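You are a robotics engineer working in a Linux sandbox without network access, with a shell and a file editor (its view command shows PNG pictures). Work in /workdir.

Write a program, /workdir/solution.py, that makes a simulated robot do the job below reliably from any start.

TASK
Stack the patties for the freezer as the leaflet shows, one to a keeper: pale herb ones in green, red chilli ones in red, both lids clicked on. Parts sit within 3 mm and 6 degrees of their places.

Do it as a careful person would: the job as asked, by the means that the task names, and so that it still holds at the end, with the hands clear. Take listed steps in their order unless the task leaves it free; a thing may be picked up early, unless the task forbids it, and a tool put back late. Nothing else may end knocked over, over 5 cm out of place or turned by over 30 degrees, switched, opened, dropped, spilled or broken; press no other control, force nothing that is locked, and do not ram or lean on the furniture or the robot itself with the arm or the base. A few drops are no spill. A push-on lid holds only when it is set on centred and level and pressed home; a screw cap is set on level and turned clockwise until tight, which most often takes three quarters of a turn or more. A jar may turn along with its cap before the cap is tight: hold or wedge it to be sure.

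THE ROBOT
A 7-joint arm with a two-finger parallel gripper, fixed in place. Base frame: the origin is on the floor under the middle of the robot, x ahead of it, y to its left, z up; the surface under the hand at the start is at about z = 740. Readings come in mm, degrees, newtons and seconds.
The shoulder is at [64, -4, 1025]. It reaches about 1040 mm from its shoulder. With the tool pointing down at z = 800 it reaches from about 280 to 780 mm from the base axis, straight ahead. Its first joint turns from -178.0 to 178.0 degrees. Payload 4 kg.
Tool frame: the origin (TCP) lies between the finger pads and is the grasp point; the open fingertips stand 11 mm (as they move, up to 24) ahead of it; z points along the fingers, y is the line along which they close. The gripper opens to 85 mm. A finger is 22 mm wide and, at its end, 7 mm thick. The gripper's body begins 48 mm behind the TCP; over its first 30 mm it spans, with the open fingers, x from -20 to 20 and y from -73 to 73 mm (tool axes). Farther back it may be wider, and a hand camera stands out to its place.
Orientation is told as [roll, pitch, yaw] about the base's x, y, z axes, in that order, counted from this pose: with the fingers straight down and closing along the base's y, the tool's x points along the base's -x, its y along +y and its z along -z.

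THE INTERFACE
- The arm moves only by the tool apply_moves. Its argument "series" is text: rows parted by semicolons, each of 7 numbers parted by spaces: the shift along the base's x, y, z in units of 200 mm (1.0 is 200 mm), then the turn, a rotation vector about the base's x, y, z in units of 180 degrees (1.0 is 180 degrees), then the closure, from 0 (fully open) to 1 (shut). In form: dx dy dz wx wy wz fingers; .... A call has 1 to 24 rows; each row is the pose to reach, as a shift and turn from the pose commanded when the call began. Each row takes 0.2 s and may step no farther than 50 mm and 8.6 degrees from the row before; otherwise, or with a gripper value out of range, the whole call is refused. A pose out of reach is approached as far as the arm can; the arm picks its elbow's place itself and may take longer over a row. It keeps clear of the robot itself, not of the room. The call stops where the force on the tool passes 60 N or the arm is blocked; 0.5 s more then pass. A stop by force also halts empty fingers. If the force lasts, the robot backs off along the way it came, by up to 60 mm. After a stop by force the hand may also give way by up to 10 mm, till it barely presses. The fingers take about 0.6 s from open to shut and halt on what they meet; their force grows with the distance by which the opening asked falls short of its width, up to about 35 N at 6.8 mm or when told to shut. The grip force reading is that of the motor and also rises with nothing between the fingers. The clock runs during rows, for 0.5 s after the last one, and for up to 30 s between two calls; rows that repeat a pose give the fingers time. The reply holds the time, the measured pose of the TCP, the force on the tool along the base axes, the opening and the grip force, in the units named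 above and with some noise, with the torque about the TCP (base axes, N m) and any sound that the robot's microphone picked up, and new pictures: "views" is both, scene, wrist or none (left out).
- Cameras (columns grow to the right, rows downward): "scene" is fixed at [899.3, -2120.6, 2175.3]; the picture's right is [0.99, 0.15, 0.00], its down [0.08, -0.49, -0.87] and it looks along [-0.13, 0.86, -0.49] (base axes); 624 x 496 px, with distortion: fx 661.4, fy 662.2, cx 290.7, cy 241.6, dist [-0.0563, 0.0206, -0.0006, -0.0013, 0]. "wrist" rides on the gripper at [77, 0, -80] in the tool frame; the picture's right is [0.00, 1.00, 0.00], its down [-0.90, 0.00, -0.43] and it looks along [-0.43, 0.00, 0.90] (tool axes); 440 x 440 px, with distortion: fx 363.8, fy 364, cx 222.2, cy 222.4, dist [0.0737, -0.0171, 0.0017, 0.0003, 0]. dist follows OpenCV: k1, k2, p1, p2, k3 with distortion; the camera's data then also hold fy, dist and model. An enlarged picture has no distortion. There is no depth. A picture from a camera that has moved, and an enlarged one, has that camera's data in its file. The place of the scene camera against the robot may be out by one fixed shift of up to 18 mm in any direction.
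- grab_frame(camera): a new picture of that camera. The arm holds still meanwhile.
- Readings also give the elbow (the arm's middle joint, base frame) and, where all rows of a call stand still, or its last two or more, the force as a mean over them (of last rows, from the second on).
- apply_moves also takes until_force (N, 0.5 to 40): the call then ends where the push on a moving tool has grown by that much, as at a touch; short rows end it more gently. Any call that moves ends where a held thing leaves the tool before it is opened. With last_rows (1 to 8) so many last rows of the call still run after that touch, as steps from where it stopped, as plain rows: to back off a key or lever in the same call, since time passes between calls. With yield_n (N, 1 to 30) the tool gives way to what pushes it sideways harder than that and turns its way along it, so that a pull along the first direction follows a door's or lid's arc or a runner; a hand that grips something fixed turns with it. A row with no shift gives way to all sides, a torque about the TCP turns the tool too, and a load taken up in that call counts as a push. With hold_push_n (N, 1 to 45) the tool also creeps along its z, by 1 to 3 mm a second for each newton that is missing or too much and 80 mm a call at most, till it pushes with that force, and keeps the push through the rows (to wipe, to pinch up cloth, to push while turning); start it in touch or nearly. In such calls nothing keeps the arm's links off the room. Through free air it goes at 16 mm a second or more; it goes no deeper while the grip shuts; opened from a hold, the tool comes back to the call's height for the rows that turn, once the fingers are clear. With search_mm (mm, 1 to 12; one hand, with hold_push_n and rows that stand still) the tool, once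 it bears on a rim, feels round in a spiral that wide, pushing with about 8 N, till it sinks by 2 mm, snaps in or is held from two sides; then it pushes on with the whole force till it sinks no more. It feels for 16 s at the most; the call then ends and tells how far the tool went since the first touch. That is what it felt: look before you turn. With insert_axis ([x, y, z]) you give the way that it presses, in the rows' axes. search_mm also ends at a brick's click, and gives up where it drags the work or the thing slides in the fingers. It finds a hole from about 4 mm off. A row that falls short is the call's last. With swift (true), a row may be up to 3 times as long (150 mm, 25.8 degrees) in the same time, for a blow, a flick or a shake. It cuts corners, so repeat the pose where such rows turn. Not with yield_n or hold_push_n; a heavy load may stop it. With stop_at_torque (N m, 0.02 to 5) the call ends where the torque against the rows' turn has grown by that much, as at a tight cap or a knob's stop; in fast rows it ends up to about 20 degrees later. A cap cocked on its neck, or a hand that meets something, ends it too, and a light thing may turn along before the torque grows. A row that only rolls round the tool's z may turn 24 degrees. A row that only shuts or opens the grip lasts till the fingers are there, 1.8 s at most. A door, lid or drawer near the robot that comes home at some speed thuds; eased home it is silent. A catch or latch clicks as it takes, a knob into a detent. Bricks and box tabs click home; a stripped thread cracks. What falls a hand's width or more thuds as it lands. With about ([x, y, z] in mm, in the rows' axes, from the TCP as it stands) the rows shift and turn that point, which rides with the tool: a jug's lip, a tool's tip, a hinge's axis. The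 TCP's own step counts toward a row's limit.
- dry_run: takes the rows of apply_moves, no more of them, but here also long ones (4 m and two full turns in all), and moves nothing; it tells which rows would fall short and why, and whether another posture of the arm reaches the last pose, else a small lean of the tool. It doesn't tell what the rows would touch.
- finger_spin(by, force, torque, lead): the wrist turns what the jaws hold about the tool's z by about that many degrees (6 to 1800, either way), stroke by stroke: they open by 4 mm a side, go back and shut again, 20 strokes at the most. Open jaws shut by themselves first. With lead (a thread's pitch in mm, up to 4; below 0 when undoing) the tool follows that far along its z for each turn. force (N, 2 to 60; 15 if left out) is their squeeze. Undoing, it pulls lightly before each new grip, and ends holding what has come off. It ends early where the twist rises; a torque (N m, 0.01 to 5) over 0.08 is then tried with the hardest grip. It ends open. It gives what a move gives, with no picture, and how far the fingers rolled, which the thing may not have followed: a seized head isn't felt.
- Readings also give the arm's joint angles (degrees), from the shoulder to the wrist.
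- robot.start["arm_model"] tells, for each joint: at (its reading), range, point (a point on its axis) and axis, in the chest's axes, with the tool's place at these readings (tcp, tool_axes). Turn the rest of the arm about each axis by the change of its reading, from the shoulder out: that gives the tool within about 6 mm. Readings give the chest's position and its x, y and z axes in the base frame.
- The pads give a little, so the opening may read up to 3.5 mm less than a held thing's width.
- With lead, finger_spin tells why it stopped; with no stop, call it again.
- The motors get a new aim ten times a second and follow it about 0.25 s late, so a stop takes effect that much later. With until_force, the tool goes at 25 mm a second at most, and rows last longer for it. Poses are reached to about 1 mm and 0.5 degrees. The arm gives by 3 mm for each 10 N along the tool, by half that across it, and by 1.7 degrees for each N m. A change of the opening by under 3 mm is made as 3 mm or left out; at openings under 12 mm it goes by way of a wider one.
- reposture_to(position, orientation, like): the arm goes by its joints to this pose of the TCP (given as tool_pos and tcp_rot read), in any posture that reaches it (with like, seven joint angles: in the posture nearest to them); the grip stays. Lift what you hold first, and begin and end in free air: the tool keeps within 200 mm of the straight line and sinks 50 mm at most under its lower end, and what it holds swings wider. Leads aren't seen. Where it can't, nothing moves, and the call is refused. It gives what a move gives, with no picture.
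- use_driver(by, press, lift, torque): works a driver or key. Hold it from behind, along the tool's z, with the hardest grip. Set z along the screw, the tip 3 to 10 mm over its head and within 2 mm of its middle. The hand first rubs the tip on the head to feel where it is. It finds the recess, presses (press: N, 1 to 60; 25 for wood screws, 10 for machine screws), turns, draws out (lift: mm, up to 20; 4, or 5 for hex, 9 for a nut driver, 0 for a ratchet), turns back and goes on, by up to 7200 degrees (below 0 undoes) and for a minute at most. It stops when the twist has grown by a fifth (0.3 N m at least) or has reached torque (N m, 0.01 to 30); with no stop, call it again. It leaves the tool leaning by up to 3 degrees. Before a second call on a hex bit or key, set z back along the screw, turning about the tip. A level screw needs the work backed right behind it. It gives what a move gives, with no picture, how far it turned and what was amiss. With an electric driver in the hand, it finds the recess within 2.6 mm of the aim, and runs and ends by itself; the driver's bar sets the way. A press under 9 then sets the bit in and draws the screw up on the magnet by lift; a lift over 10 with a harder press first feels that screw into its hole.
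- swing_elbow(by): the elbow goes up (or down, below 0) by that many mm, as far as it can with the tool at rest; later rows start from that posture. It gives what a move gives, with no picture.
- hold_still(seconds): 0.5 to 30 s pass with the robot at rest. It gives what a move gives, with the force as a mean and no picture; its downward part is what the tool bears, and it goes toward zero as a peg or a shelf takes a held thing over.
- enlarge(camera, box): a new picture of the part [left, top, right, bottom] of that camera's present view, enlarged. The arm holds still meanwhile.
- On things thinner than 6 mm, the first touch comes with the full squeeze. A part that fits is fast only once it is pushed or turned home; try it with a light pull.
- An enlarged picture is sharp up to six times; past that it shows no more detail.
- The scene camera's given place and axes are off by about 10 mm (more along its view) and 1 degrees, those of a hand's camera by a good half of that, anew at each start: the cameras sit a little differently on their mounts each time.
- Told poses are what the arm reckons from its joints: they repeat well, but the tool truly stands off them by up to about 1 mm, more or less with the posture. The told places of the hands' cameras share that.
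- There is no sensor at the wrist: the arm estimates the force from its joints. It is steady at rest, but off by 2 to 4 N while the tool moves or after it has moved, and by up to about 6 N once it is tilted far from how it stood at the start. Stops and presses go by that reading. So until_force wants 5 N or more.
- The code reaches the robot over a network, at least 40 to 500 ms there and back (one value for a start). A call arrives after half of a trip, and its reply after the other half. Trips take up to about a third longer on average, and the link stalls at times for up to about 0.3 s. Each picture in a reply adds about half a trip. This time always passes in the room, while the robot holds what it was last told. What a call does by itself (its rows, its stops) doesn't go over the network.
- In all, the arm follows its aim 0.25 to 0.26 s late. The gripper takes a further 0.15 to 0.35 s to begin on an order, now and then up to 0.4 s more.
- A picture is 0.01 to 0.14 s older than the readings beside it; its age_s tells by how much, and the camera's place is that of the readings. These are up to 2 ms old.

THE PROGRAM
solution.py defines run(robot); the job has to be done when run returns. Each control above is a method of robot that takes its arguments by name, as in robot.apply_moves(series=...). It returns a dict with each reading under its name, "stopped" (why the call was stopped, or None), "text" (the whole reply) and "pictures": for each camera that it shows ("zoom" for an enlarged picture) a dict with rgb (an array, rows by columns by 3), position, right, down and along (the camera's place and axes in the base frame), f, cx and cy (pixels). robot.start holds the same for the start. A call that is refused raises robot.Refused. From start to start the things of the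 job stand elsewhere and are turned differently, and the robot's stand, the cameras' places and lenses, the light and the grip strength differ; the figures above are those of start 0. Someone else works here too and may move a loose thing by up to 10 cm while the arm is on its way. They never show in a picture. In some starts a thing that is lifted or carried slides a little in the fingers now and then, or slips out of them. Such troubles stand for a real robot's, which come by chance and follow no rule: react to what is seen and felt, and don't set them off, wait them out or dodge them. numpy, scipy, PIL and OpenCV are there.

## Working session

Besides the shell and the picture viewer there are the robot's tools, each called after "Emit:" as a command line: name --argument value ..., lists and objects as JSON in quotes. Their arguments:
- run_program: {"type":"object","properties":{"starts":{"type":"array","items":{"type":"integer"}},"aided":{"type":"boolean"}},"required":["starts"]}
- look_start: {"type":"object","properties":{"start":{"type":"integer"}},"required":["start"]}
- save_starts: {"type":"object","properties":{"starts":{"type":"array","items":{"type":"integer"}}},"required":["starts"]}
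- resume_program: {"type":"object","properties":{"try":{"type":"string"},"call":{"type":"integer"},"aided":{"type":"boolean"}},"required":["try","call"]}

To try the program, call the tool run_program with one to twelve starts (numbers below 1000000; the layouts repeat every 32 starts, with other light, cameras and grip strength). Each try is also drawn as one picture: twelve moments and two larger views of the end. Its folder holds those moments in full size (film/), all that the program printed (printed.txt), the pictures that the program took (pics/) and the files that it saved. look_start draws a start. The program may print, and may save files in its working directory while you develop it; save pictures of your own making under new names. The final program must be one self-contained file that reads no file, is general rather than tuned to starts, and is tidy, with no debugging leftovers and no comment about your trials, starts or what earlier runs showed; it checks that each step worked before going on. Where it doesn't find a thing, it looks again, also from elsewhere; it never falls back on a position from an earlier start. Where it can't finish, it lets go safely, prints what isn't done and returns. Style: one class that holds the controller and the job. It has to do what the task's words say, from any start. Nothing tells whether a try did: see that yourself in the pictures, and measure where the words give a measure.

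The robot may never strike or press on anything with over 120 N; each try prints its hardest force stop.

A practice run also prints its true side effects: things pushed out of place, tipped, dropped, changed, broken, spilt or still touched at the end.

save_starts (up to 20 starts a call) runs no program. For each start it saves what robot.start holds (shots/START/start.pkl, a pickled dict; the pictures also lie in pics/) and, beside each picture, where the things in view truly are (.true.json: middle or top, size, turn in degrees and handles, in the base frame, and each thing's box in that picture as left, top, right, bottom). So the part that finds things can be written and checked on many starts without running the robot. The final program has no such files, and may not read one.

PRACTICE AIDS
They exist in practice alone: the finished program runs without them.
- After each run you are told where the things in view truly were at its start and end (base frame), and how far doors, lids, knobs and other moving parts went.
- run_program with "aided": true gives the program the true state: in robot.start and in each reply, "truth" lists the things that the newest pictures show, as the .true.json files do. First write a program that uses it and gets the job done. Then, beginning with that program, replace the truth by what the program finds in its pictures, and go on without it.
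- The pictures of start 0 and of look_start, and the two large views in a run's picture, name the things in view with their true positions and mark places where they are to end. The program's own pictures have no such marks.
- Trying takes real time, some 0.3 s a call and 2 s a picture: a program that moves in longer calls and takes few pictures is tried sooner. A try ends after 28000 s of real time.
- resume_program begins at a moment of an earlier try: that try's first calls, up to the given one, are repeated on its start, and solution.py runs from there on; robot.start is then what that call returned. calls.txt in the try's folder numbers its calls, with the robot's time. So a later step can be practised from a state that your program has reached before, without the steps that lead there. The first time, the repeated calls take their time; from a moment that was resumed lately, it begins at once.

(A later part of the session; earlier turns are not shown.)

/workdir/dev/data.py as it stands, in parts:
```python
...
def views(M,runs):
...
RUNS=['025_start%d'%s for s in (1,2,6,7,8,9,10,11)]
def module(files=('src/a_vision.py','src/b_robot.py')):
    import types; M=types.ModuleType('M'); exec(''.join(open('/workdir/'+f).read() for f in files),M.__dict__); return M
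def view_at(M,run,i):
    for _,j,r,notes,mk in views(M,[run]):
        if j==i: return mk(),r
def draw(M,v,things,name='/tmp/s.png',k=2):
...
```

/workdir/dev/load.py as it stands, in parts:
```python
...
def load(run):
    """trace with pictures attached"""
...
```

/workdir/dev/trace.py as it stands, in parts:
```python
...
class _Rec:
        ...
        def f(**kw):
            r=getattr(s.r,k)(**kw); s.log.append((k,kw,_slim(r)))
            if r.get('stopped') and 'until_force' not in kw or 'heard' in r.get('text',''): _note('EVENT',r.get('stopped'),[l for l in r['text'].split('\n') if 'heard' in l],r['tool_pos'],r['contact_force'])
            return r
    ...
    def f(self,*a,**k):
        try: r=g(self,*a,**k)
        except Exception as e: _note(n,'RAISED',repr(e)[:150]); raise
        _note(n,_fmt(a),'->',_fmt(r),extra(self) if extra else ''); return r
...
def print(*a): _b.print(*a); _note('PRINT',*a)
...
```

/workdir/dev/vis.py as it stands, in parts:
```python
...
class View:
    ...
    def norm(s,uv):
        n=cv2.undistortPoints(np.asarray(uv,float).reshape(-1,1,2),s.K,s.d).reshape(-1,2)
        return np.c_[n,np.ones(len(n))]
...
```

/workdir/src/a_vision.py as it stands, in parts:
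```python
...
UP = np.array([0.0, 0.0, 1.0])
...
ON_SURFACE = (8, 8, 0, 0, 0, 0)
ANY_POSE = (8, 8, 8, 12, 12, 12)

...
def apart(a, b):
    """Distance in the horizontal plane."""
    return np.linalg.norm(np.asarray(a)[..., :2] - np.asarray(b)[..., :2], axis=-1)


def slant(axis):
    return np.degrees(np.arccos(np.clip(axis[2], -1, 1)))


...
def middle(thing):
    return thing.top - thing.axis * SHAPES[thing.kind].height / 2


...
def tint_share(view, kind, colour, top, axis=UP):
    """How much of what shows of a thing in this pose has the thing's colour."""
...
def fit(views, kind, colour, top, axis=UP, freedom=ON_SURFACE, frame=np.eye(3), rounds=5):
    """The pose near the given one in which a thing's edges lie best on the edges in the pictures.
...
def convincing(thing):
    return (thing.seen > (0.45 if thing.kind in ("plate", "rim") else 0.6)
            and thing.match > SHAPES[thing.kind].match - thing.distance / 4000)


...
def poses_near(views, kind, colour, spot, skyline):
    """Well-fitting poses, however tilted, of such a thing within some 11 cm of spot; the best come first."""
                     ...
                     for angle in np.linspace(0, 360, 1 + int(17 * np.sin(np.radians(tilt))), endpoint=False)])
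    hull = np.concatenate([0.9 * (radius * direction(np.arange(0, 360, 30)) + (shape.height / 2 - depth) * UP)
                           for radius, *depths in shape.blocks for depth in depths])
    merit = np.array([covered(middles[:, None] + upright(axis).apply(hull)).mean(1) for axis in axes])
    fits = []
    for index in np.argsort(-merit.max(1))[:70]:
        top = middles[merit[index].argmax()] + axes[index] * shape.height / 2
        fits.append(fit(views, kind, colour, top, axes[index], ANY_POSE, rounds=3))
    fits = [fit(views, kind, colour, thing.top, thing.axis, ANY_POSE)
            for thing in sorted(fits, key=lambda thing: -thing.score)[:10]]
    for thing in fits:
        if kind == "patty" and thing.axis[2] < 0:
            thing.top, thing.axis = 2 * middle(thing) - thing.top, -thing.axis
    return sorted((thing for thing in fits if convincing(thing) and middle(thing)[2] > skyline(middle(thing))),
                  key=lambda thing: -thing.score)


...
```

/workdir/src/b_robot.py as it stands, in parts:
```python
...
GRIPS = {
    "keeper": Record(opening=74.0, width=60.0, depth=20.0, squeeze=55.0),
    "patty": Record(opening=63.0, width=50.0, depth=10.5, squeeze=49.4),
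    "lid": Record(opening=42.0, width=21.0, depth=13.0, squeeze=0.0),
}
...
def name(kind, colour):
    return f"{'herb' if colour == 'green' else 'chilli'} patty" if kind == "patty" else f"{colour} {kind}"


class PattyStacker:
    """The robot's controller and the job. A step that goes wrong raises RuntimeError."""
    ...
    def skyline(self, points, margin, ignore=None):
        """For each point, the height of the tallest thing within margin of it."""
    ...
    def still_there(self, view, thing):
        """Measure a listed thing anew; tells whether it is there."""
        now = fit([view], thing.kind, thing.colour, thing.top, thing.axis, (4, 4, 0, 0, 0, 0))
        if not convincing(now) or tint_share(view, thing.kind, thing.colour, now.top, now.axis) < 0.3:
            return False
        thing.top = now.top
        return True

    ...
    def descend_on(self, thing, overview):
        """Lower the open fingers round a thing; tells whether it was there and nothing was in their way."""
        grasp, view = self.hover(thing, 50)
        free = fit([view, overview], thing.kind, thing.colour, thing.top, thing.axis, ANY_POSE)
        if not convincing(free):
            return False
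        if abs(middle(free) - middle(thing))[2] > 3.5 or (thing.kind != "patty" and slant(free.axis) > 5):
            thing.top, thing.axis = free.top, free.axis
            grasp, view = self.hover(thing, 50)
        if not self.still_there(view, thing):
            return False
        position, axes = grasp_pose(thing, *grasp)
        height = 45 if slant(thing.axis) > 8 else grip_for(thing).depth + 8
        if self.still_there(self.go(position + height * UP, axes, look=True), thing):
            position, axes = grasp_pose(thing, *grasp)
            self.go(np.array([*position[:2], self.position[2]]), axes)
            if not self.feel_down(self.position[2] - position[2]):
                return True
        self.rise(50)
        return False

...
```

Emit:
run_program --starts '[15,34,45]' --aided true

```text
start 15: the program ran to its end; ended at 656 s after 313 calls; force stops 0; side effects: none; picture: runs/029_start15/film.png
truly, at the start (base frame, mm): keeper holder middle [597.0, 439.0, 749.0], turned 41.0 degrees; green keeper middle [438.0, 368.0, 758.0], turned 135.0 degrees; herb patty middle [431.0, 534.0, 754.0], turned 135.0 degrees; green keeper middle [328.0, 415.0, 758.0], turned 107.0 degrees; herb patty middle [292.0, 619.0, 749.0], turned -164.0 degrees; green keeper middle [235.0, 532.0, 758.0], turned 71.0 degrees; herb patty middle [381.0, 480.0, 749.0], turned 39.0 degrees; red keeper middle [640.0, 141.0, 758.0], turned 137.0 degrees; chilli patty middle [896.0, 155.0, 754.0], turned -64.0 degrees; red keeper middle [661.0, 36.0, 758.0], turned 68.0 degrees; chilli patty middle [680.0, 328.0, 749.0], turned -97.0 degrees; red keeper middle [748.0, -18.0, 758.0], turned -158.0 degrees; chilli patty middle [550.0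, 160.0, 749.0], turned 51.0 degrees; green lid middle [497.0, 296.0, 752.0], turned -47.0 degrees; red lid middle [605.0, 236.0, 752.0], turned 101.0 degrees; patty plate middle [474.0, 559.0, 747.0], turned 135.0 degrees
truly, at the end (base frame, mm): keeper holder middle [597.0, 439.0, 749.0], turned 41.0 degrees; green keeper middle [550.0, 409.0, 770.0], turned 129.0 degrees; herb patty middle [551.0, 410.0, 786.0], turned 129.0 degrees; green keeper middle [328.0, 415.0, 758.0], turned 107.0 degrees; herb patty middle [292.0, 619.0, 749.0], turned -164.0 degrees; green keeper middle [235.0, 532.0, 758.0], turned 71.0 degrees; herb patty middle [381.0, 480.0, 749.0], turned 39.0 degrees; red keeper middle [635.0, 481.0, 770.0], turned 164.0 degrees; chilli patty middle [896.0, 155.0, 754.0], turned -64.0 degrees; red keeper middle [661.0, 36.0, 758.0], turned 68.0 degrees; chilli patty middle [680.0, 328.0, 749.0], turned -97.0 degrees; red keeper middle [748.0, -18.0, 758.0], turned -158.0 degrees; chilli patty middle [550.0, 160.0, 749.0], turned 51.0 degrees; green lid middle [497.0, 296.0, 752.0], turned -47.0 degrees; red lid middle [605.0, 236.0, 752.0], turned 101.0 degrees; patty plate middle [474.0, 559.0, 747.0], turned 135.0 degrees
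green keeper: it slipped out of the fingers
red keeper: it slipped out of the fingers
herb patty: it slipped out of the fingers
herb patty: the fingers cannot get at it
herb patty: the fingers cannot get at it
herb patty: the fingers cannot get at it
herb patty: the fingers cannot get at it
herb patty: the fingers cannot get at it
herb patty: the fingers cannot get at it
herb patty: the fingers cannot get at it
herb patty: the fingers cannot get at it
herb patty: the fingers cannot get at it
Stopped: gave up on the herb patty. Not stacked: herb patty, green keeper, herb patty, green keeper, herb patty, green lid, chilli patty, red keeper, chilli patty, red keeper, chilli patty, red lid.

start 34: the program ran to its end; ended at 889 s after 406 calls; force stops 0; side effects: none; picture: runs/029_start34/film.png
truly, at the start (base frame, mm): keeper holder middle [470.0, 351.0, 749.0], turned -48.0 degrees; green keeper middle [233.0, 305.0, 758.0], turned 111.0 degrees; herb patty middle [122.0, 504.0, 749.0], turned -54.0 degrees; green keeper middle [205.0, 407.0, 758.0], turned 127.0 degrees; herb patty middle [339.0, 499.0, 754.0], turned -155.0 degrees; green keeper middle [128.0, 348.0, 758.0], turned -135.0 degrees; herb patty middle [410.0, 691.0, 749.0], turned 87.0 degrees; red keeper middle [425.0, 111.0, 758.0], turned -89.0 degrees; chilli patty middle [504.0, 164.0, 749.0], turned 46.0 degrees; red keeper middle [539.0, 19.0, 758.0], turned -9.0 degrees; chilli patty middle [798.0, 210.0, 749.0], turned 112.0 degrees; red keeper middle [634.0, -74.0, 758.0], turned -176.0 degrees; chilli patty middle [745.0, -13.0, 749.0], turned 161.0 degrees; green lid middle [393.0, 239.0, 752.0], turned -124.0 degrees; red lid middle [289.0, 184.0,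 752.0], turned 154.0 degrees; patty plate middle [665.0, 156.0, 747.0], turned 135.0 degrees
truly, at the end (base frame, mm): keeper holder middle [470.0, 351.0, 749.0], turned -48.0 degrees; green keeper middle [439.0, 397.0, 770.0], turned 95.0 degrees; green keeper middle [439.0, 397.0, 800.0], turned 103.0 degrees; green keeper middle [439.0, 397.0, 830.0], turned -166.0 degrees; red keeper middle [512.0, 315.0, 770.0], turned -67.0 degrees; red keeper middle [512.0, 315.0, 800.0], turned 26.0 degrees; red keeper middle [511.0, 316.0, 830.0], turned -134.0 degrees; green lid middle [439.0, 397.0, 854.0], turned -127.0 degrees; red lid middle [511.0, 316.0, 854.0], turned 118.0 degrees; leaflet middle [700.0, 485.0, 873.0], turned -42.0 degrees; patty plate middle [665.0, 156.0, 747.0], turned 135.0 degrees; patty plate middle [297.0, 523.0, 747.0], turned 135.0 degrees
green keeper: it slipped out of the fingers
red keeper: it slipped out of the fingers
herb patty: it slipped out of the fingers
chilli patty: it slipped out of the fingers
red keeper: it slipped out of the fingers
red keeper: the arm fell short of its aim
herb patty: it slipped out of the fingers
green lid: it slipped out of the fingers
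red lid: it slipped out of the fingers
Both stacks are filled and closed.

start 45: the program ran to its end; ended at 1173 s after 511 calls; force stops 0; side effects: none; picture: runs/029_start45/film.png
truly, at the start (base frame, mm): keeper holder middle [461.0, 60.0, 749.0], turned -94.0 degrees; green keeper middle [573.0, 102.0, 758.0], turned 79.0 degrees; herb patty middle [608.0, 467.0, 749.0], turned -165.0 degrees; green keeper middle [371.0, 322.0, 758.0], turned -59.0 degrees; herb patty middle [531.0, 292.0, 754.0], turned 39.0 degrees; green keeper middle [407.0, 472.0, 758.0], turned -81.0 degrees; herb patty middle [487.0, 504.0, 749.0], turned -77.0 degrees; red keeper middle [325.0, -106.0, 758.0], turned 69.0 degrees; red keeper middle [621.0, 2.0, 758.0], turned 20.0 degrees; chilli patty middle [490.0, -227.0, 754.0], turned -132.0 degrees; red keeper middle [363.0, -225.0, 758.0], turned -163.0 degrees; chilli patty middle [687.0, -292.0, 749.0], turned -147.0 degrees; green lid middle [382.0, 230.0, 752.0], turned 169.0 degrees; red lid middle [337.0, 42.0, 752.0], turned -129.0 degrees; patty plate middle [550.0, 301.0, 747.0], turned 90.0 degrees
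truly, at the end (base frame, mm): keeper holder middle [461.0, 60.0, 749.0], turned -94.0 degrees; green keeper middle [473.0, 114.0, 770.0], turned 83.0 degrees; herb patty middle [515.0, 227.0, 761.0], turned 122.0 degrees; green keeper middle [474.0, 115.0, 800.0], turned -89.0 degrees; green keeper middle [407.0, 472.0, 758.0], turned -81.0 degrees; herb patty middle [487.0, 504.0, 749.0], turned -77.0 degrees; red keeper middle [465.0, 4.0, 770.0], turned 90.0 degrees; red keeper middle [465.0, 4.0, 800.0], turned 63.0 degrees; red keeper middle [363.0, -225.0, 758.0], turned -163.0 degrees; chilli patty middle [687.0, -292.0, 749.0], turned -147.0 degrees; green lid middle [382.0, 230.0, 752.0], turned 169.0 degrees; red lid middle [337.0, 42.0, 752.0], turned -129.0 degrees; patty plate middle [550.0, 301.0, 747.0], turned 90.0 degrees; leaflet middle [807.0, 115.0, 873.0], turned -85.0 degrees; patty plate middle [518.0, -206.0, 747.0], turned 90.0 degrees
green keeper: it slipped out of the fingers
red keeper: it slipped out of the fingers
herb patty: it slipped out of the fingers
chilli patty: it slipped out of the fingers
red keeper: it slipped out of the fingers
herb patty: it slipped out of the fingers
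herb patty: it could not be approached
herb patty: it could not be approached
herb patty: it could not be approached
herb patty: it could not be approached
herb patty: it could not be approached
herb patty: it could not be approached
herb patty: it could not be approached
herb patty: it could not be approached
herb patty: it could not be approached
Stopped: gave up on the herb patty. Not stacked: herb patty, green keeper, herb patty, green lid, chilli patty, red keeper, chilli patty, red lid.
```

```bash
cd /workdir/runs; f(){ grep -v "plan_delivery\|sight_rim\|check_held (<>) -> False\| add \|calibrate\|survey\|grip_softly\| pick (\|PRINT" $1/notes.txt | cut -c1-$2; }; f 029_start15 200 | sed -n 1,48p
```

```text
  17 t   75 plan_grasp (<green keeper [439.0, 367.7, 776.0] tilt0 m1.00 s1.00>) -> (0,0) 
  21 t   83 approach <green keeper [438.9, 368.3, 776.0] tilt0 m1.00 s1.00> err [0.9, 0.3, 0.0] tilt 0/0
  27 t   92 DROPPED ('green', 0) ('rim', 20, 90, 12) [('green keeper', [538.0, 423.0, 776.0], 0)]
  27 t   92 seat RAISED RuntimeError('it slipped out of the fingers')
  29 t   94 clear_hand () -> None 
  30 t   96 in_place (<>,keeper,green) -> False 
  30 t   96 arrived (keeper,green) -> False 
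  34 t  112 examine ([539.1, 424.6, 805.0],keeper,green) <green lid [497.0, 295.6, 764.0] tilt0 m0.88 s1.00>err [-0.0, -0.4, -0.0] tilt 0/0
  34 t  112 search ('keeper', 'green') calls 4 <green keeper [538.9, 423.0, 794.2] tilt1 m0.94 s1.00> <green keeper [235.3, 531.7, 776.0] tilt0 m0.97 s1.00> <green keeper [328.0, 416.3, 776.0] tilt0 m
  35 t  120 plan_grasp (<green keeper [538.8, 423.2, 794.2] tilt1 m0.94 s1.00>) -> (0,0) 
  39 t  128 approach <green keeper [538.8, 423.1, 794.2] tilt1 m0.94 s1.00> err [0.9, 0.2, 0.2] tilt 1/0
  48 t  142 seat () -> None depth -5.6
  50 t  145 in_place (<>,keeper,green) -> True 
  51 t  149 plan_grasp (<red keeper [640.8, 140.9, 776.0] tilt0 m1.00 s1.00>) -> (0,12) 
  53 t  155 search ('keeper', 'red') calls 1 <red keeper [749.1, -18.2, 776.0] tilt0 m0.99 s1.00> <red keeper [661.4, 35.6, 776.0] tilt0 m0.97 s1.00> <red keeper [596.4, 107.2, 776.0] tilt0 m0.96 s1.0
  54 t  158 plan_grasp (<red keeper [596.8, 107.3, 776.0] tilt0 m1.00 s1.00>) -> (0,12) 
  58 t  166 approach <red keeper [596.5, 107.6, 776.0] tilt0 m1.00 s1.00> err [0.5, -0.4, -0.0] tilt 0/0
  65 t  176 DROPPED ('red', 0) ('table', 45, 30) [('red keeper', [638.0, 120.0, 758.0], 0)]
  65 t  176 seat RAISED RuntimeError('it slipped out of the fingers')
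  67 t  178 clear_hand () -> None 
  68 t  182 in_place (<>,keeper,red) -> False 
  68 t  182 arrived (keeper,red) -> False 
  69 t  186 search ('keeper', 'red') calls 1 <red keeper [638.8, 119.5, 776.0] tilt0 m0.98 s1.00> <red keeper [661.6, 35.6, 776.0] tilt0 m0.99 s1.00> <red keeper [749.1, -18.2, 776.0] tilt0 m0.99 s1.0
  70 t  189 plan_grasp (<red keeper [638.4, 119.5, 776.0] tilt0 m1.00 s1.00>) -> (0,12) 
  74 t  197 approach <red keeper [638.6, 119.6, 776.0] tilt0 m1.00 s1.00> err [0.6, -0.4, 0.0] tilt 0/0
  83 t  213 seat () -> None depth -5.9
  85 t  215 in_place (<>,keeper,red) -> True 
  86 t  219 plan_grasp (<green patty [431.9, 534.0, 764.0] tilt0 m1.00 s1.00>) -> (0,0) 
  90 t  226 approach <green patty [432.1, 534.3, 764.0] tilt0 m1.00 s1.00> err [1.1, 0.3, 0.5] tilt 0/0
 100 t  241 DROPPED ('green', 1) ('rim', 14, 0, 15) [('herb patty', [552.0, 409.0, 787.0], 90)]
 102 t  243 clear_hand () -> None 
 103 t  246 in_place (<>,patty,green) -> False 
 119 t  276 centre_patty (green) -> None 
 120 t  280 in_place (<>,patty,green) -> False 
 120 t  280 arrived (patty,green) -> False 
 125 t  297 examine ([561.1, 418.9, 832.1],patty,green) <green patty [559.6, 415.3, 788.4] tilt89 m0.97 s1.00>err [0.2, 0.3, 1.2] tilt 89/90
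 125 t  297 search ('patty', 'green') calls 5 <green patty [380.3, 479.8, 759.0] tilt0 m1.00 s1.00> <green patty [292.8, 619.0, 759.0] tilt0 m1.00 s1.00> <green patty [559.6, 415.3, 788.4] tilt89 m0.9
 126 t  302 plan_grasp RAISED RuntimeError('the fingers cannot get at it')
 126 t  302 pick RAISED RuntimeError('the fingers cannot get at it')
 128 t  305 clear_hand () -> None 
 129 t  308 in_place (<>,patty,green) -> False 
 145 t  338 centre_patty (green) -> None 
 146 t  342 in_place (<>,patty,green) -> False 
 146 t  342 arrived (patty,green) -> False 
 147 t  344 plan_grasp RAISED RuntimeError('the fingers cannot get at it')
 147 t  344 pick RAISED RuntimeError('the fingers cannot get at it')
 149 t  346 clear_hand () -> None 
 150 t  348 in_place (<>,patty,green) -> False 
```

```bash
cd /workdir/runs; f(){ grep -v "plan_delivery\|sight_rim\|check_held (<>) -> False\| add \|calibrate\|survey\|grip_softly\| pick (\|PRINT" $1/notes.txt | cut -c1-$2; }; f 029_start34 200 | grep -A7 "DROPPED\|RAISED" ; echo; echo 45;  f 029_start45 200 | grep -A7 "DROPPED" 
```

```text
  25 t   85 DROPPED ('green', 0) ('rim', 20, 90, 12) [('green keeper', [425.0, 410.0, 776.0], 0)]
  25 t   85 seat RAISED RuntimeError('it slipped out of the fingers')
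  27 t   87 clear_hand () -> None 
  28 t   89 in_place (<>,keeper,green) -> False 
  28 t   89 arrived (keeper,green) -> False 
  32 t  106 examine ([425.0, 410.3, 804.7],keeper,green) <red lid [288.4, 183.5, 764.0] tilt0 m0.97 s1.00>err [-0.6, -0.5, -0.0] tilt 0/0
  32 t  106 search ('keeper', 'green') calls 4 <green keeper [205.6, 407.4, 776.0] tilt0 m0.95 s0.94> <green keeper [424.6, 410.4, 793.5] tilt0 m0.93 s1.00> <green keeper [127.7, 348.3, 776.0] tilt0 m
  33 t  113 plan_grasp (<green keeper [425.1, 410.5, 793.5] tilt0 m0.93 s1.00>) -> (0,0) 
  37 t  122 approach <green keeper [424.4, 410.1, 793.5] tilt0 m0.93 s1.00> err [-0.5, 0.1, -0.5] tilt 0/0
--
  60 t  164 DROPPED ('red', 0) ('table', 45, 30) [('red keeper', [470.0, 119.0, 758.0], 0)]
  60 t  164 seat RAISED RuntimeError('it slipped out of the fingers')
  62 t  166 clear_hand () -> None 
  63 t  169 in_place (<>,keeper,red) -> False 
  63 t  169 arrived (keeper,red) -> False 
  64 t  173 search ('keeper', 'red') calls 1 <red keeper [538.9, 18.5, 776.0] tilt0 m0.98 s1.00> <red keeper [469.9, 119.6, 776.0] tilt0 m0.92 s1.00> <red keeper [634.0, -74.4, 776.0] tilt0 m0.96 s1.0
  65 t  176 plan_grasp (<red keeper [470.0, 119.5, 776.0] tilt0 m1.00 s1.00>) -> (0,0) 
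  69 t  185 approach <red keeper [470.0, 119.6, 776.0] tilt0 m1.00 s1.00> err [-0.0, 0.6, -0.0] tilt 0/0
  78 t  201 seat () -> None depth -5.7
--
  92 t  227 DROPPED ('green', 1) ('rim', 14, 0, 15) [('herb patty', [440.0, 396.0, 770.0], 180)]
  94 t  229 clear_hand () -> None 
  95 t  232 in_place (<>,patty,green) -> True 
  95 t  232 arrived (patty,green) -> True 
  96 t  235 plan_grasp (<red patty [503.5, 164.0, 759.0] tilt0 m1.00 s1.00>) -> (0,0) 
 100 t  243 approach <red patty [503.7, 164.5, 759.0] tilt0 m1.00 s1.00> err [-0.3, 0.5, 0.5] tilt 0/0
 108 t  255 DROPPED ('red', 1) ('table', 40, 40) [('chilli patty', [557.0, 186.0, 756.0], 159)]
 110 t  257 clear_hand () -> None 
 111 t  260 in_place (<>,patty,red) -> False 
 111 t  260 arrived (patty,red) -> False 
 112 t  263 search ('patty', 'red') calls 1 <red patty [744.2, -13.9, 759.0] tilt0 m1.00 s1.00> <red patty [797.6, 209.6, 759.0] tilt0 m1.00 s1.00> <red patty [558.4, 186.6, 759.0] tilt0 m1.00 s1.00>
 113 t  267 plan_grasp (<red patty [557.2, 186.2, 759.0] tilt0 m1.00 s1.00>) -> (-34,0) 
 114 t  272 plan_grasp (<red patty [555.9, 186.7, 764.4] tilt8 m1.00 s1.00>) -> (-20,6) 
 118 t  280 approach <red patty [555.3, 186.7, 764.4] tilt8 m1.00 s1.00> err [-0.5, 0.2, -1.0] tilt 8/159
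--
 157 t  353 DROPPED ('red', 2) ('rim', 25, 180, 12) [('red keeper', [513.0, 315.0, 770.0], 0), ('red keeper', [492.0, 301.0, 806.0], 0)]
 157 t  353 seat RAISED RuntimeError('it slipped out of the fingers')
 159 t  356 clear_hand () -> None 
 160 t  358 in_place (<>,keeper,red) -> False 
 160 t  358 arrived (keeper,red) -> False 
 164 t  373 examine ([492.5, 300.7, 833.8],keeper,red) <red keeper [492.9, 303.1, 792.1] tilt175 m0.82 s1.00>err [0.3, 0.7, 4.1] tilt 175/0
 164 t  373 search ('keeper', 'red') calls 4 <red keeper [634.0, -74.4, 776.0] tilt0 m0.96 s1.00> <red keeper [492.9, 303.1, 792.1] tilt175 m0.82 s1.00>
 165 t  381 plan_grasp (<red keeper [492.9, 303.1, 792.1] tilt175 m0.82 s1.00>) -> (10,-30) 
 166 t  387 plan_grasp (<red keeper [493.4, 302.0, 791.4] tilt176 m0.82 s1.00>) -> (0,-30) 
--
 168 t  393 pick RAISED RuntimeError('the arm fell short of its aim')
 170 t  395 clear_hand () -> None 
 171 t  399 in_place (<>,keeper,red) -> False 
 171 t  399 arrived (keeper,red) -> False 
 175 t  417 examine ([495.7, 304.2, 941.9],keeper,red) <red lid [288.0, 183.4, 764.0] tilt0 m0.93 s1.00>err [-1.0, -0.6, -0.0] tilt 0/0
 175 t  417 search ('keeper', 'red') calls 4 <red keeper [634.0, -74.4, 776.0] tilt0 m0.96 s1.00> <red keeper [491.9, 300.6, 823.3] tilt0 m0.96 s1.00>
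 176 t  425 plan_grasp (<red keeper [491.9, 300.6, 823.3] tilt0 m0.96 s1.00>) -> (0,0) 
 180 t  433 approach <red keeper [491.9, 300.8, 823.3] tilt0 m0.96 s1.00> err [-0.1, -0.2, -0.7] tilt 0/0
--
 208 t  490 DROPPED ('green', 3) ('rim', 25, 90, 15) [('herb patty', [441.0, 396.0, 770.0], 180), ('herb patty', [422.0, 416.0, 828.0], 0)]
 210 t  493 clear_hand () -> None 
 211 t  495 in_place (<>,patty,green) -> False 
 211 t  495 arrived (patty,green) -> False 
 215 t  511 examine ([417.8, 410.7, 861.5],patty,green) <red lid [288.0, 183.4, 764.0] tilt0 m0.93 s1.00>err [-1.0, -0.6, -0.0] tilt 0/0
 215 t  511 search ('patty', 'green') calls 4 <green patty [120.5, 504.2, 759.0] tilt0 m1.00 s1.00> <green patty [423.7, 416.9, 837.1] tilt12 m1.00 s1.00>
 216 t  517 plan_grasp (<green patty [423.7, 416.9, 837.1] tilt12 m1.00 s1.00>) -> (20,-12) 
 220 t  528 approach <green patty [423.6, 416.8, 837.1] tilt12 m1.00 s1.00> err [0.2, -0.6, -0.2] tilt 12/0
--
 338 t  747 DROPPED ('green', 6) ('table', 50, 40) [('green lid', [399.0, 244.0, 752.0], 0)]
 338 t  747 seat RAISED RuntimeError('it slipped out of the fingers')
 340 t  749 clear_hand () -> None 
 341 t  752 in_place (<>,lid,green) -> False 
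 341 t  752 arrived (lid,green) -> False 
 342 t  755 search ('lid', 'green') calls 1 <green lid [399.4, 243.6, 764.0] tilt0 m0.78 s1.00>
 343 t  759 plan_grasp (<green lid [399.0, 243.5, 764.0] tilt0 m0.78 s1.00>) -> (34,0) 
 347 t  768 approach <green lid [399.1, 243.8, 764.0] tilt0 m0.78 s1.00> err [0.1, -0.2, -0.0] tilt 0/0
 356 t  784 seat () -> None depth -4.6
--
 376 t  817 DROPPED ('red', 6) ('rim', 15, 90, 10) [('red lid', [512.0, 317.0, 857.0], 10)]
 376 t  817 seat RAISED RuntimeError('it slipped out of the fingers')
 378 t  820 clear_hand () -> None 
 379 t  822 in_place (<>,lid,red) -> False 
 379 t  822 arrived (lid,red) -> False 
 383 t  837 examine ([504.6, 326.3, 892.8],lid,red) <red lid [512.9, 315.1, 868.0] tilt12 m0.85 s1.00>err [-0.4, 0.1, -0.7] tilt 12/10
 383 t  837 search ('lid', 'red') calls 4 <red lid [512.9, 315.1, 868.0] tilt12 m0.85 s1.00>
 384 t  846 plan_grasp (<red lid [512.9, 315.1, 868.0] tilt12 m0.85 s1.00>) -> (-60,-12) 
 385 t  852 plan_grasp (<red lid [512.8, 315.2, 868.0] tilt11 m0.85 s1.00>) -> (40,6) 

45
  25 t   82 DROPPED ('green', 0) ('rim', 20, 90, 12) [('green keeper', [467.0, 133.0, 776.0], 0)]
  25 t   82 seat RAISED RuntimeError('it slipped out of the fingers')
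  27 t   84 clear_hand () -> None 
  28 t   86 in_place (<>,keeper,green) -> False 
  28 t   86 arrived (keeper,green) -> False 
  32 t  101 examine ([468.6, 134.0, 804.4],keeper,green) <red lid [336.6, 41.5, 764.0] tilt0 m0.94 s1.00>err [-0.4, -0.5, -0.0] tilt 0/0
  32 t  101 search ('keeper', 'green') calls 4 <green keeper [372.1, 321.4, 776.0] tilt0 m1.00 s1.00> <green keeper [407.1, 472.0, 776.0] tilt0 m0.97 s1.00> <green keeper [467.6, 133.3, 793.6] tilt0 m
  33 t  108 plan_grasp (<green keeper [467.6, 133.4, 793.6] tilt0 m0.91 s1.00>) -> (0,0) 
--
  60 t  154 DROPPED ('red', 0) ('table', 45, 30) [('red keeper', [655.0, 8.0, 758.0], 0)]
  60 t  154 seat RAISED RuntimeError('it slipped out of the fingers')
  62 t  156 clear_hand () -> None 
  63 t  159 in_place (<>,keeper,red) -> False 
  63 t  159 arrived (keeper,red) -> False 
  64 t  163 search ('keeper', 'red') calls 1 <red keeper [655.2, 7.8, 776.0] tilt0 m1.00 s1.00> <red keeper [364.0, -224.8, 776.0] tilt0 m0.86 s1.00> <red keeper [324.4, -105.7, 776.0] tilt0 m0.79 s1.
  65 t  167 plan_grasp (<red keeper [325.5, -106.0, 776.0] tilt0 m1.00 s1.00>) -> (0,0) 
  69 t  175 approach <red keeper [326.0, -106.4, 776.0] tilt0 m1.00 s1.00> err [1.0, -0.4, -0.0] tilt 0/0
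--
  92 t  214 DROPPED ('green', 1) ('rim', 14, 0, 15) [('herb patty', [472.0, 113.0, 770.0], 180)]
  94 t  216 clear_hand () -> None 
  95 t  219 in_place (<>,patty,green) -> True 
  95 t  219 arrived (patty,green) -> True 
  96 t  222 plan_grasp (<red patty [490.4, -227.5, 764.0] tilt0 m1.00 s1.00>) -> (0,0) 
 100 t  230 approach <red patty [491.3, -227.6, 764.0] tilt0 m1.00 s1.00> err [1.3, -0.6, 0.5] tilt 0/0
 108 t  241 DROPPED ('red', 1) ('table', 40, 40) [('chilli patty', [530.0, -254.0, 754.0], 0)]
 110 t  244 clear_hand () -> None 
 111 t  247 in_place (<>,patty,red) -> False 
 111 t  247 arrived (patty,red) -> False 
 112 t  251 search ('patty', 'red') calls 1 <red patty [291.5, -313.7, 759.0] tilt0 m1.00 s1.00> <red patty [686.8, -292.6, 759.0] tilt0 m1.00 s1.00> <red patty [530.8, -254.3, 764.0] tilt0 m1.00 s1.0
 113 t  254 plan_grasp (<red patty [530.5, -254.3, 764.0] tilt0 m1.00 s1.00>) -> (0,0) 
 117 t  261 approach <red patty [531.3, -254.3, 764.0] tilt0 m1.00 s1.00> err [1.3, -0.3, 0.5] tilt 0/0
 129 t  279 in_place (<>,patty,red) -> True 
--
 157 t  333 DROPPED ('red', 2) ('rim', 25, 180, 12) [('red keeper', [465.0, 4.0, 770.0], 0), ('red keeper', [439.0, 3.0, 806.0], 0)]
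 157 t  333 seat RAISED RuntimeError('it slipped out of the fingers')
 159 t  336 clear_hand () -> None 
 160 t  338 in_place (<>,keeper,red) -> False 
 160 t  338 arrived (keeper,red) -> False 
 164 t  353 examine ([439.7, 3.4, 834.3],keeper,red) <red lid [337.3, 42.4, 764.0] tilt0 m0.94 s1.00>err [0.3, 0.4, 0.0] tilt 0/0
 164 t  353 search ('keeper', 'red') calls 4 <red keeper [363.9, -225.1, 776.0] tilt0 m0.96 s0.92> <red keeper [440.1, 3.2, 794.2] tilt180 m0.89 s1.00>
 165 t  360 plan_grasp (<red keeper [440.1, 3.2, 794.2] tilt180 m0.89 s1.00>) -> (0,-30) 
--
 208 t  478 DROPPED ('green', 3) ('rim', 25, 90, 15) [('herb patty', [515.0, 227.0, 761.0], 161), ('herb patty', [472.0, 113.0, 770.0], 180)]
 210 t  480 clear_hand () -> None 
 211 t  482 in_place (<>,patty,green) -> False 
 211 t  482 arrived (patty,green) -> False 
 212 t  485 search ('patty', 'green') calls 1 <green patty [487.0, 504.8, 759.0] tilt0 m1.00 s1.00> <green patty [516.3, 226.0, 768.5] tilt0 m1.00 s1.00>
 213 t  488 plan_grasp (<green patty [515.7, 226.7, 768.7] tilt0 m1.00 s1.00>) -> (0,0) 
 215 t  493 not there <green patty [514.5, 226.0, 768.7] tilt0 m1.00 s1.00>
 217 t  497 search ('patty', 'green') calls 1 <green patty [487.0, 504.8, 759.0] tilt0 m1.00 s1.00> <green patty [515.8, 226.6, 768.6] tilt0 m1.00 s1.00>
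```

```bash
cd /workdir/dev; cat > t22.py <<'EOF'
from data import *
import warnings; warnings.simplefilter('ignore')
M=module(); globals().update({k:v for k,v in M.__dict__.items() if not k.startswith('__')})
ims=[]
for run,ids,top in (('029_start45',(213,214,215),[515.7,226.7,768.7]),('029_start34',(113,114,115,116),[557.2,186.2,759.0])):
    V=[view_at(M,run,i) for i in ids]; col='green' if '45' in run else 'red'; top=np.array(top)
    print([ (t['centre'],t['tilt']) for t in V[0][1]['truth'] if t['name']==name('patty',col) and apart(t['centre'],top)<30], [t['centre'] for t in V[0][1]['truth'] if 'plate' in t['name']])
    V=[v for v,_ in V]
    for n in range(1,len(V)+1):
        a=fit(V[n-1:n],'patty',col,top,UP,(4,4,0,0,0,0)); b=fit(V[:n],'patty',col,top,UP,ANY_POSE); c=fit(V[:n],'patty',col,b.top,b.axis,ANY_POSE); d=fit(V[:n],'patty',col,top,UP,(8,8,8,30,30,0)); e=fit(V[:n],'patty',col,top,UP,(8,8,8,0,0,0))
        print(n,' | '.join('%s t%.0f m%.2f sc%.2f'%(middle(f).round(1),slant(f.axis),f.match,f.score) for f in (a,b,c,d,e)),'tint %.2f'%tint_share(V[n-1],'patty',col,a.top))
        if n<4: ims.append(draw(M,V[n-1],[d],None,1))
cv2.imwrite('/tmp/s.png',np.vstack([np.hstack(ims[:3]),np.hstack(ims[3:6])]))
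EOF
OMP_NUM_THREADS=1 python3 t22.py
```

```text
[([515.0, 227.0, 761.0], 161)] [[550.0, 301.0, 747.0]]
1 [515.7 226.7 759.2] t0 m1.00 sc0.50 | [515.7 226.7 758.5] t0 m1.00 sc0.51 | [515.7 226.6 758.2] t1 m1.00 sc0.52 | [515.7 226.6 758.4] t1 m1.00 sc0.52 | [515.7 226.7 758.4] t0 m1.00 sc0.51 tint 1.00
2 [514.5 226.  759.2] t0 m0.82 sc0.27 | [515.8 226.5 760.7] t4 m0.97 sc0.42 | [515.7 226.6 760.5] t6 m0.98 sc0.44 | [515.9 226.9 760.8] t12 m0.98 sc0.43 | [515.8 226.5 760.9] t0 m0.97 sc0.39 tint 0.93
3 [515.8 227.  759.2] t0 m0.68 sc0.19 | [515.9 226.6 760.7] t6 m0.96 sc0.37 | [515.9 226.6 760.7] t9 m0.95 sc0.38 | [516.  226.8 760.7] t13 m0.97 sc0.39 | [515.9 226.5 761.1] t0 m0.94 sc0.33 tint 0.79
[([557.0, 186.0, 756.0], 159)] [[665.0, 156.0, 747.0]]
1 [557.2 186.2 749.5] t0 m1.00 sc0.49 | [557.2 186.  754.1] t3 m1.00 sc0.59 | [557.2 186.  754.6] t3 m1.00 sc0.59 | [557.2 186.  754.3] t3 m1.00 sc0.56 | [557.2 186.  753.4] t0 m1.00 sc0.58 tint 0.93
2 [553.4 186.5 749.5] t0 m0.65 sc0.25 | [557.1 186.2 754.8] t8 m0.92 sc0.42 | [557.  186.2 755.3] t11 m0.97 sc0.45 | [556.8 186.3 755.2] t16 m0.99 sc0.47 | [557.1 186.2 754.5] t0 m0.84 sc0.38 tint 0.99
3 [555.6 185.4 749.5] t0 m0.76 sc0.25 | [557.  186.1 754.8] t12 m0.98 sc0.42 | [556.9 186.1 755.1] t15 m0.99 sc0.44 | [557.  186.1 755.8] t20 m1.00 sc0.47 | [557.  186.2 755. ] t0 m0.81 sc0.36 tint 0.99
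4 [555.5 185.1 749.5] t0 m0.73 sc0.24 | [557.  186.1 754.7] t10 m0.95 sc0.38 | [556.9 186.1 755. ] t14 m0.98 sc0.42 | [557.  186.1 755.8] t20 m1.00 sc0.45 | [556.9 186.1 754.8] t0 m0.81 sc0.34 tint 0.99
```

View /tmp/s.png

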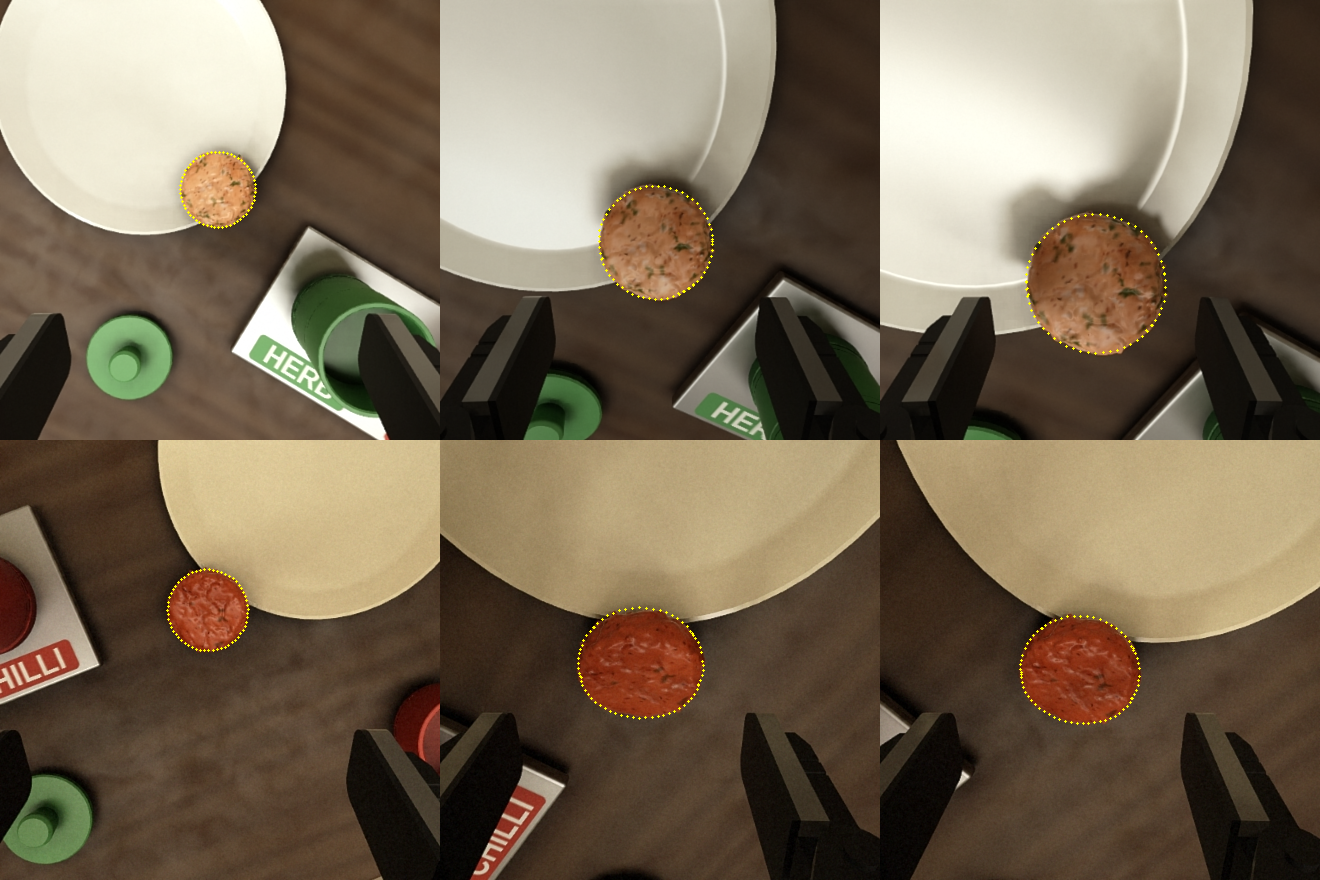

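```bash
cd /workdir/dev; cat > t23.py <<'EOF'
from data import *
import warnings; warnings.simplefilter('ignore')
from multiprocessing import Pool
M=module(); globals().update({k:v for k,v in M.__dict__.items() if not k.startswith('__')})
def job(run):
    out=[]; L=list(views(M,[run]))
    for j,(_,i,r,notes,mk) in enumerate(L):
        for n in notes:
            m=re.match(r'plan_grasp \(<(\w+) (\w+) (\[.*?\]) tilt0',n)
            if m and j+2<len(L) and L[j+2][1]<=i+3:
                V=[L[j+1][4](),mk()]; top=np.array(eval(m[3]))
                T=[t for t in L[j+2][2]['truth'] if t['name']==name(m[2],m[1]) and apart(t['centre'],top)<5]
                if not T: continue
                a=fit(V,m[2],m[1],top,UP,(4,4,1,0,0,0)); b=fit(V,m[2],m[1],top,UP,(8,8,8,30,30,0)); c=fit([L[j+2][4]()],m[2],m[1],top,UP,(4,4,0,0,0,0)); c2=fit([L[j+2][4]()],m[2],m[1],top,UP,(4,4,2,0,0,0))
                out.append((m[2],run,i,T[0]['tilt'],b.score/a.score,slant(b.axis),middle(b)[2]-middle(a)[2],a.match,b.match,c.match,c2.match,c2.top[2]-top[2],apart(c.top,T[0]['centre']),apart(c2.top,T[0]['centre'])))
    return out
res=sum(Pool(2).map(job,[d[14:] for a in ('027','028') for d in glob.glob('/workdir/runs/%s_start*'%a) if d[-5:] not in('art15','art34')]),[])
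for k in GRIPS:
    a=np.array([x[3:] for x in res if x[0]==k]); print(k,len(a))
    for n,c in zip('truetilt ratio tilt dz m_level m_free m_close m_close2 dz2 err err2'.split(),a.T): print('  ',n,np.percentile(c,(0,5,50,95,100)).round(2).tolist())
print([(x[:3],np.round(x[3:7],2).tolist()) for x in res if x[4]>1.12 or x[5]>8])
EOF
OMP_NUM_THREADS=1 python3 t23.py
```

```text
keeper 84
   truetilt [0.0, 0.0, 0.0, 0.0, 0.0]
   ratio [0.97, 0.98, 1.0, 1.01, 1.04]
   tilt [0.02, 0.11, 0.4, 1.15, 2.17]
   dz [-0.36, -0.19, 0.08, 0.33, 0.84]
   m_level [0.84, 0.96, 0.99, 1.0, 1.0]
   m_free [0.93, 0.97, 0.99, 1.0, 1.0]
   m_close [0.89, 0.9, 0.97, 1.0, 1.0]
   m_close2 [0.89, 0.91, 0.98, 1.0, 1.0]
   dz2 [-0.64, -0.33, 0.48, 1.08, 1.45]
   err [0.18, 0.39, 0.9, 1.73, 2.02]
   err2 [0.07, 0.22, 0.85, 1.62, 2.05]
patty 84
   truetilt [0.0, 0.0, 0.0, 1.0, 3.0]
   ratio [0.97, 0.99, 1.02, 1.08, 1.09]
   tilt [0.51, 1.32, 3.19, 6.39, 8.69]
   dz [-1.63, -0.85, 0.07, 1.38, 1.85]
   m_level [0.97, 0.98, 1.0, 1.0, 1.0]
   m_free [0.96, 0.98, 1.0, 1.0, 1.0]
   m_close [0.89, 0.91, 0.99, 1.0, 1.0]
   m_close2 [0.89, 0.93, 0.99, 1.0, 1.0]
   dz2 [-1.01, -0.71, 0.36, 1.4, 1.64]
   err [0.14, 0.25, 0.95, 1.97, 2.1]
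   err2 [0.08, 0.2, 0.92, 1.86, 1.98]
lid 28
   truetilt [0.0, 0.0, 0.0, 0.0, 0.0]
   ratio [0.99, 0.99, 1.01, 1.03, 1.05]
   tilt [0.08, 0.1, 0.39, 0.7, 1.0]
   dz [-0.7, -0.46, -0.15, -0.03, 0.19]
   m_level [0.87, 0.87, 0.9, 0.93, 0.96]
   m_free [0.87, 0.87, 0.9, 0.93, 0.96]
   m_close [0.9, 0.91, 0.96, 0.98, 0.99]
   m_close2 [0.89, 0.91, 0.96, 0.99, 0.99]
   dz2 [-1.42, -1.2, -0.28, 0.31, 0.32]
   err [0.21, 0.29, 0.99, 1.82, 1.96]
   err2 [0.28, 0.43, 1.17, 2.01, 2.46]
[(('patty', '028_start35', 70), [0.0, 1.07, 8.69, -0.03])]
```

```bash
cd /workdir && python3 - <<'EOF'
a=open('src/a_vision.py').read(); b=open('src/b_robot.py').read()
def sub(s,x,y):
    assert s.count(x)==1,(s.count(x),x); return s.replace(x,y)
a=sub(a,'ANY_POSE = (8, 8, 8, 12, 12, 12)','ANY_POSE = (8, 8, 8, 20, 20, 20)')
old=a[a.index('    fits = [fit(views, kind, colour, thing.top, thing.axis, ANY_POSE)\n'):a.index('    for thing in fits:\n        if kind == "patty" and')]
a=sub(a,old,'''    fits = [fit(views, kind, colour, middle(thing) + way * thing.axis * shape.height / 2, way * thing.axis, ANY_POSE)
            for thing in sorted(fits, key=lambda thing: -thing.score)[:8] for way in (1, -1)]
''')
b=sub(b,'''        if abs(middle(free) - middle(thing))[2] > 3.5 or (thing.kind != "patty" and slant(free.axis) > 5):''','''        if abs(middle(free) - middle(thing))[2] > 3 or slant(free.axis) > (10 if thing.kind == "patty" else 4):''')
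b=sub(b,'''        if not convincing(now) or tint_share(view, thing.kind, thing.colour, now.top, now.axis) < 0.3:''','''        if min(now.seen, now.match) < 0.62 or tint_share(view, thing.kind, thing.colour, now.top, now.axis) < 0.3:''')
open('src/a_vision.py','w').write(a); open('src/b_robot.py','w').write(b)
EOF
cd dev; cat > t24.py <<'EOF'
# replay of examine
from data import *
import warnings,time; warnings.simplefilter('ignore')
from multiprocessing import Pool
M=module(); globals().update({k:v for k,v in M.__dict__.items() if not k.startswith('__')})
def job(a):
    run,i,n=a; m=re.match(r'examine \((\[.*?\]),(\w+),(\w+)',n); spot=np.array(eval(m[1])); kind,col=m[2],m[3]
    L=[x for x in views(M,[run]) if x[1]<=i][-3:]; V=[x[4]() for x in L]; log=load(run)
    P=PattyStacker(Record(start=log[0][2])); P.stacks=[r['held'] for _,_,r in log[:i] if 'held' in r][-1]['stacks']
    T=[t for x in L for t in x[2]['truth'] if t['name']==name(kind,col) and apart(t['centre'],spot)<120]
    t0=time.time(); F=poses_near(V,kind,col,spot,lambda p:P.skyline(p,-8))
    s='%s %d %s %.1fs truth %s\n'%(run,i,kind,time.time()-t0,sorted({(tuple(t['centre']),t['tilt']) for t in T}))
    last=[]
    for f in F:
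        if all(np.linalg.norm(f.top-g.top)>3 for g in last): last.append(f); s+='     %s t%.0f m%.2f sc%.2f\n'%(middle(f).round(1),slant(f.axis),f.match,f.score)
        if len(last)>2: break
    print(s,end='',flush=True)
J=[(d[14:],int(l.split()[0]),l[12:].strip()) for a in sys.argv[1:] for d in glob.glob('/workdir/runs/%s*'%a) for l in open(d+'/notes.txt') if ' examine ' in l]
Pool(2).map(job,J[:16])
EOF
OMP_NUM_THREADS=1 python3 t24.py 029
```

```text
029_start34 32 keeper 4.1s truth [((425.0, 410.0, 776.0), 0)]
     [424.7 410.5 775.5] t0 m0.93 sc0.69
     [424.6 410.3 776.1] t177 m0.84 sc0.46
029_start34 175 keeper 4.1s truth [((492.0, 301.0, 806.0), 0), ((513.0, 315.0, 770.0), 0)]
     [491.9 300.6 805.3] t0 m0.96 sc0.69
     [491.7 300.3 806. ] t178 m0.83 sc0.47
     [491.9 301.6 810.4] t175 m0.83 sc0.47
029_start34 215 patty 2.5s truth [((422.0, 416.0, 828.0), 0), ((441.0, 396.0, 770.0), 180)]
     [422.2 415.4 827.6] t9 m1.00 sc0.57
     [422.1 415.4 827.2] t13 m1.00 sc0.54
029_start34 164 keeper 3.8s truth [((492.0, 301.0, 806.0), 0), ((513.0, 315.0, 770.0), 0)]
     [492.2 300.7 805.7] t0 m0.96 sc0.68
     [492.1 300.7 811.4] t180 m0.87 sc0.60
     [492.7 301.7 810. ] t175 m0.81 sc0.49
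029_start34 383 lid 4.4s truth [((512.0, 317.0, 857.0), 10)]
     [511.6 317.1 856.3] t12 m0.85 sc0.55
     [511.3 318.  851.2] t173 m0.72 sc0.43
029_start45 164 keeper 3.9s truth [((439.0, 3.0, 806.0), 0), ((465.0, 4.0, 770.0), 0)]
     [440.1   3.3 806.2] t0 m0.97 sc0.69
     [439.9   3.2 811.3] t179 m0.89 sc0.55
     [439.3   4.7 809.2] t172 m0.83 sc0.45
029_start45 32 keeper 3.9s truth [((467.0, 133.0, 776.0), 0)]
     [467.7 133.4 775.7] t0 m0.91 sc0.66
     [467.8 133.3 781.9] t179 m0.80 sc0.56
     [467.9 133.4 776.9] t177 m0.79 sc0.47
029_start45 171 keeper 3.8s truth [((439.0, 3.0, 806.0), 0), ((465.0, 4.0, 770.0), 0)]
     [440.3   3.2 806.2] t0 m0.97 sc0.70
     [441.7   3.2 809.8] t173 m0.83 sc0.49
     [440.3   3.8 810. ] t177 m0.87 sc0.49
029_start15 125 patty 1.6s truth [((552.0, 409.0, 787.0), 90)]
     [552.2 409.3 788.1] t88 m0.97 sc0.49
029_start45 178 keeper 3.9s truth [((439.0, 3.0, 806.0), 0), ((465.0, 4.0, 770.0), 0)]
     [440.2   3.2 806. ] t0 m0.96 sc0.70
     [440.    3.1 811.4] t179 m0.87 sc0.57
     [440.1   3.8 808.9] t177 m0.87 sc0.48
029_start15 34 keeper 3.7s truth [((538.0, 423.0, 776.0), 0)]
     [539.  423.2 776.1] t1 m0.94 sc0.70
     [539.2 423.3 776.8] t176 m0.86 sc0.51
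```

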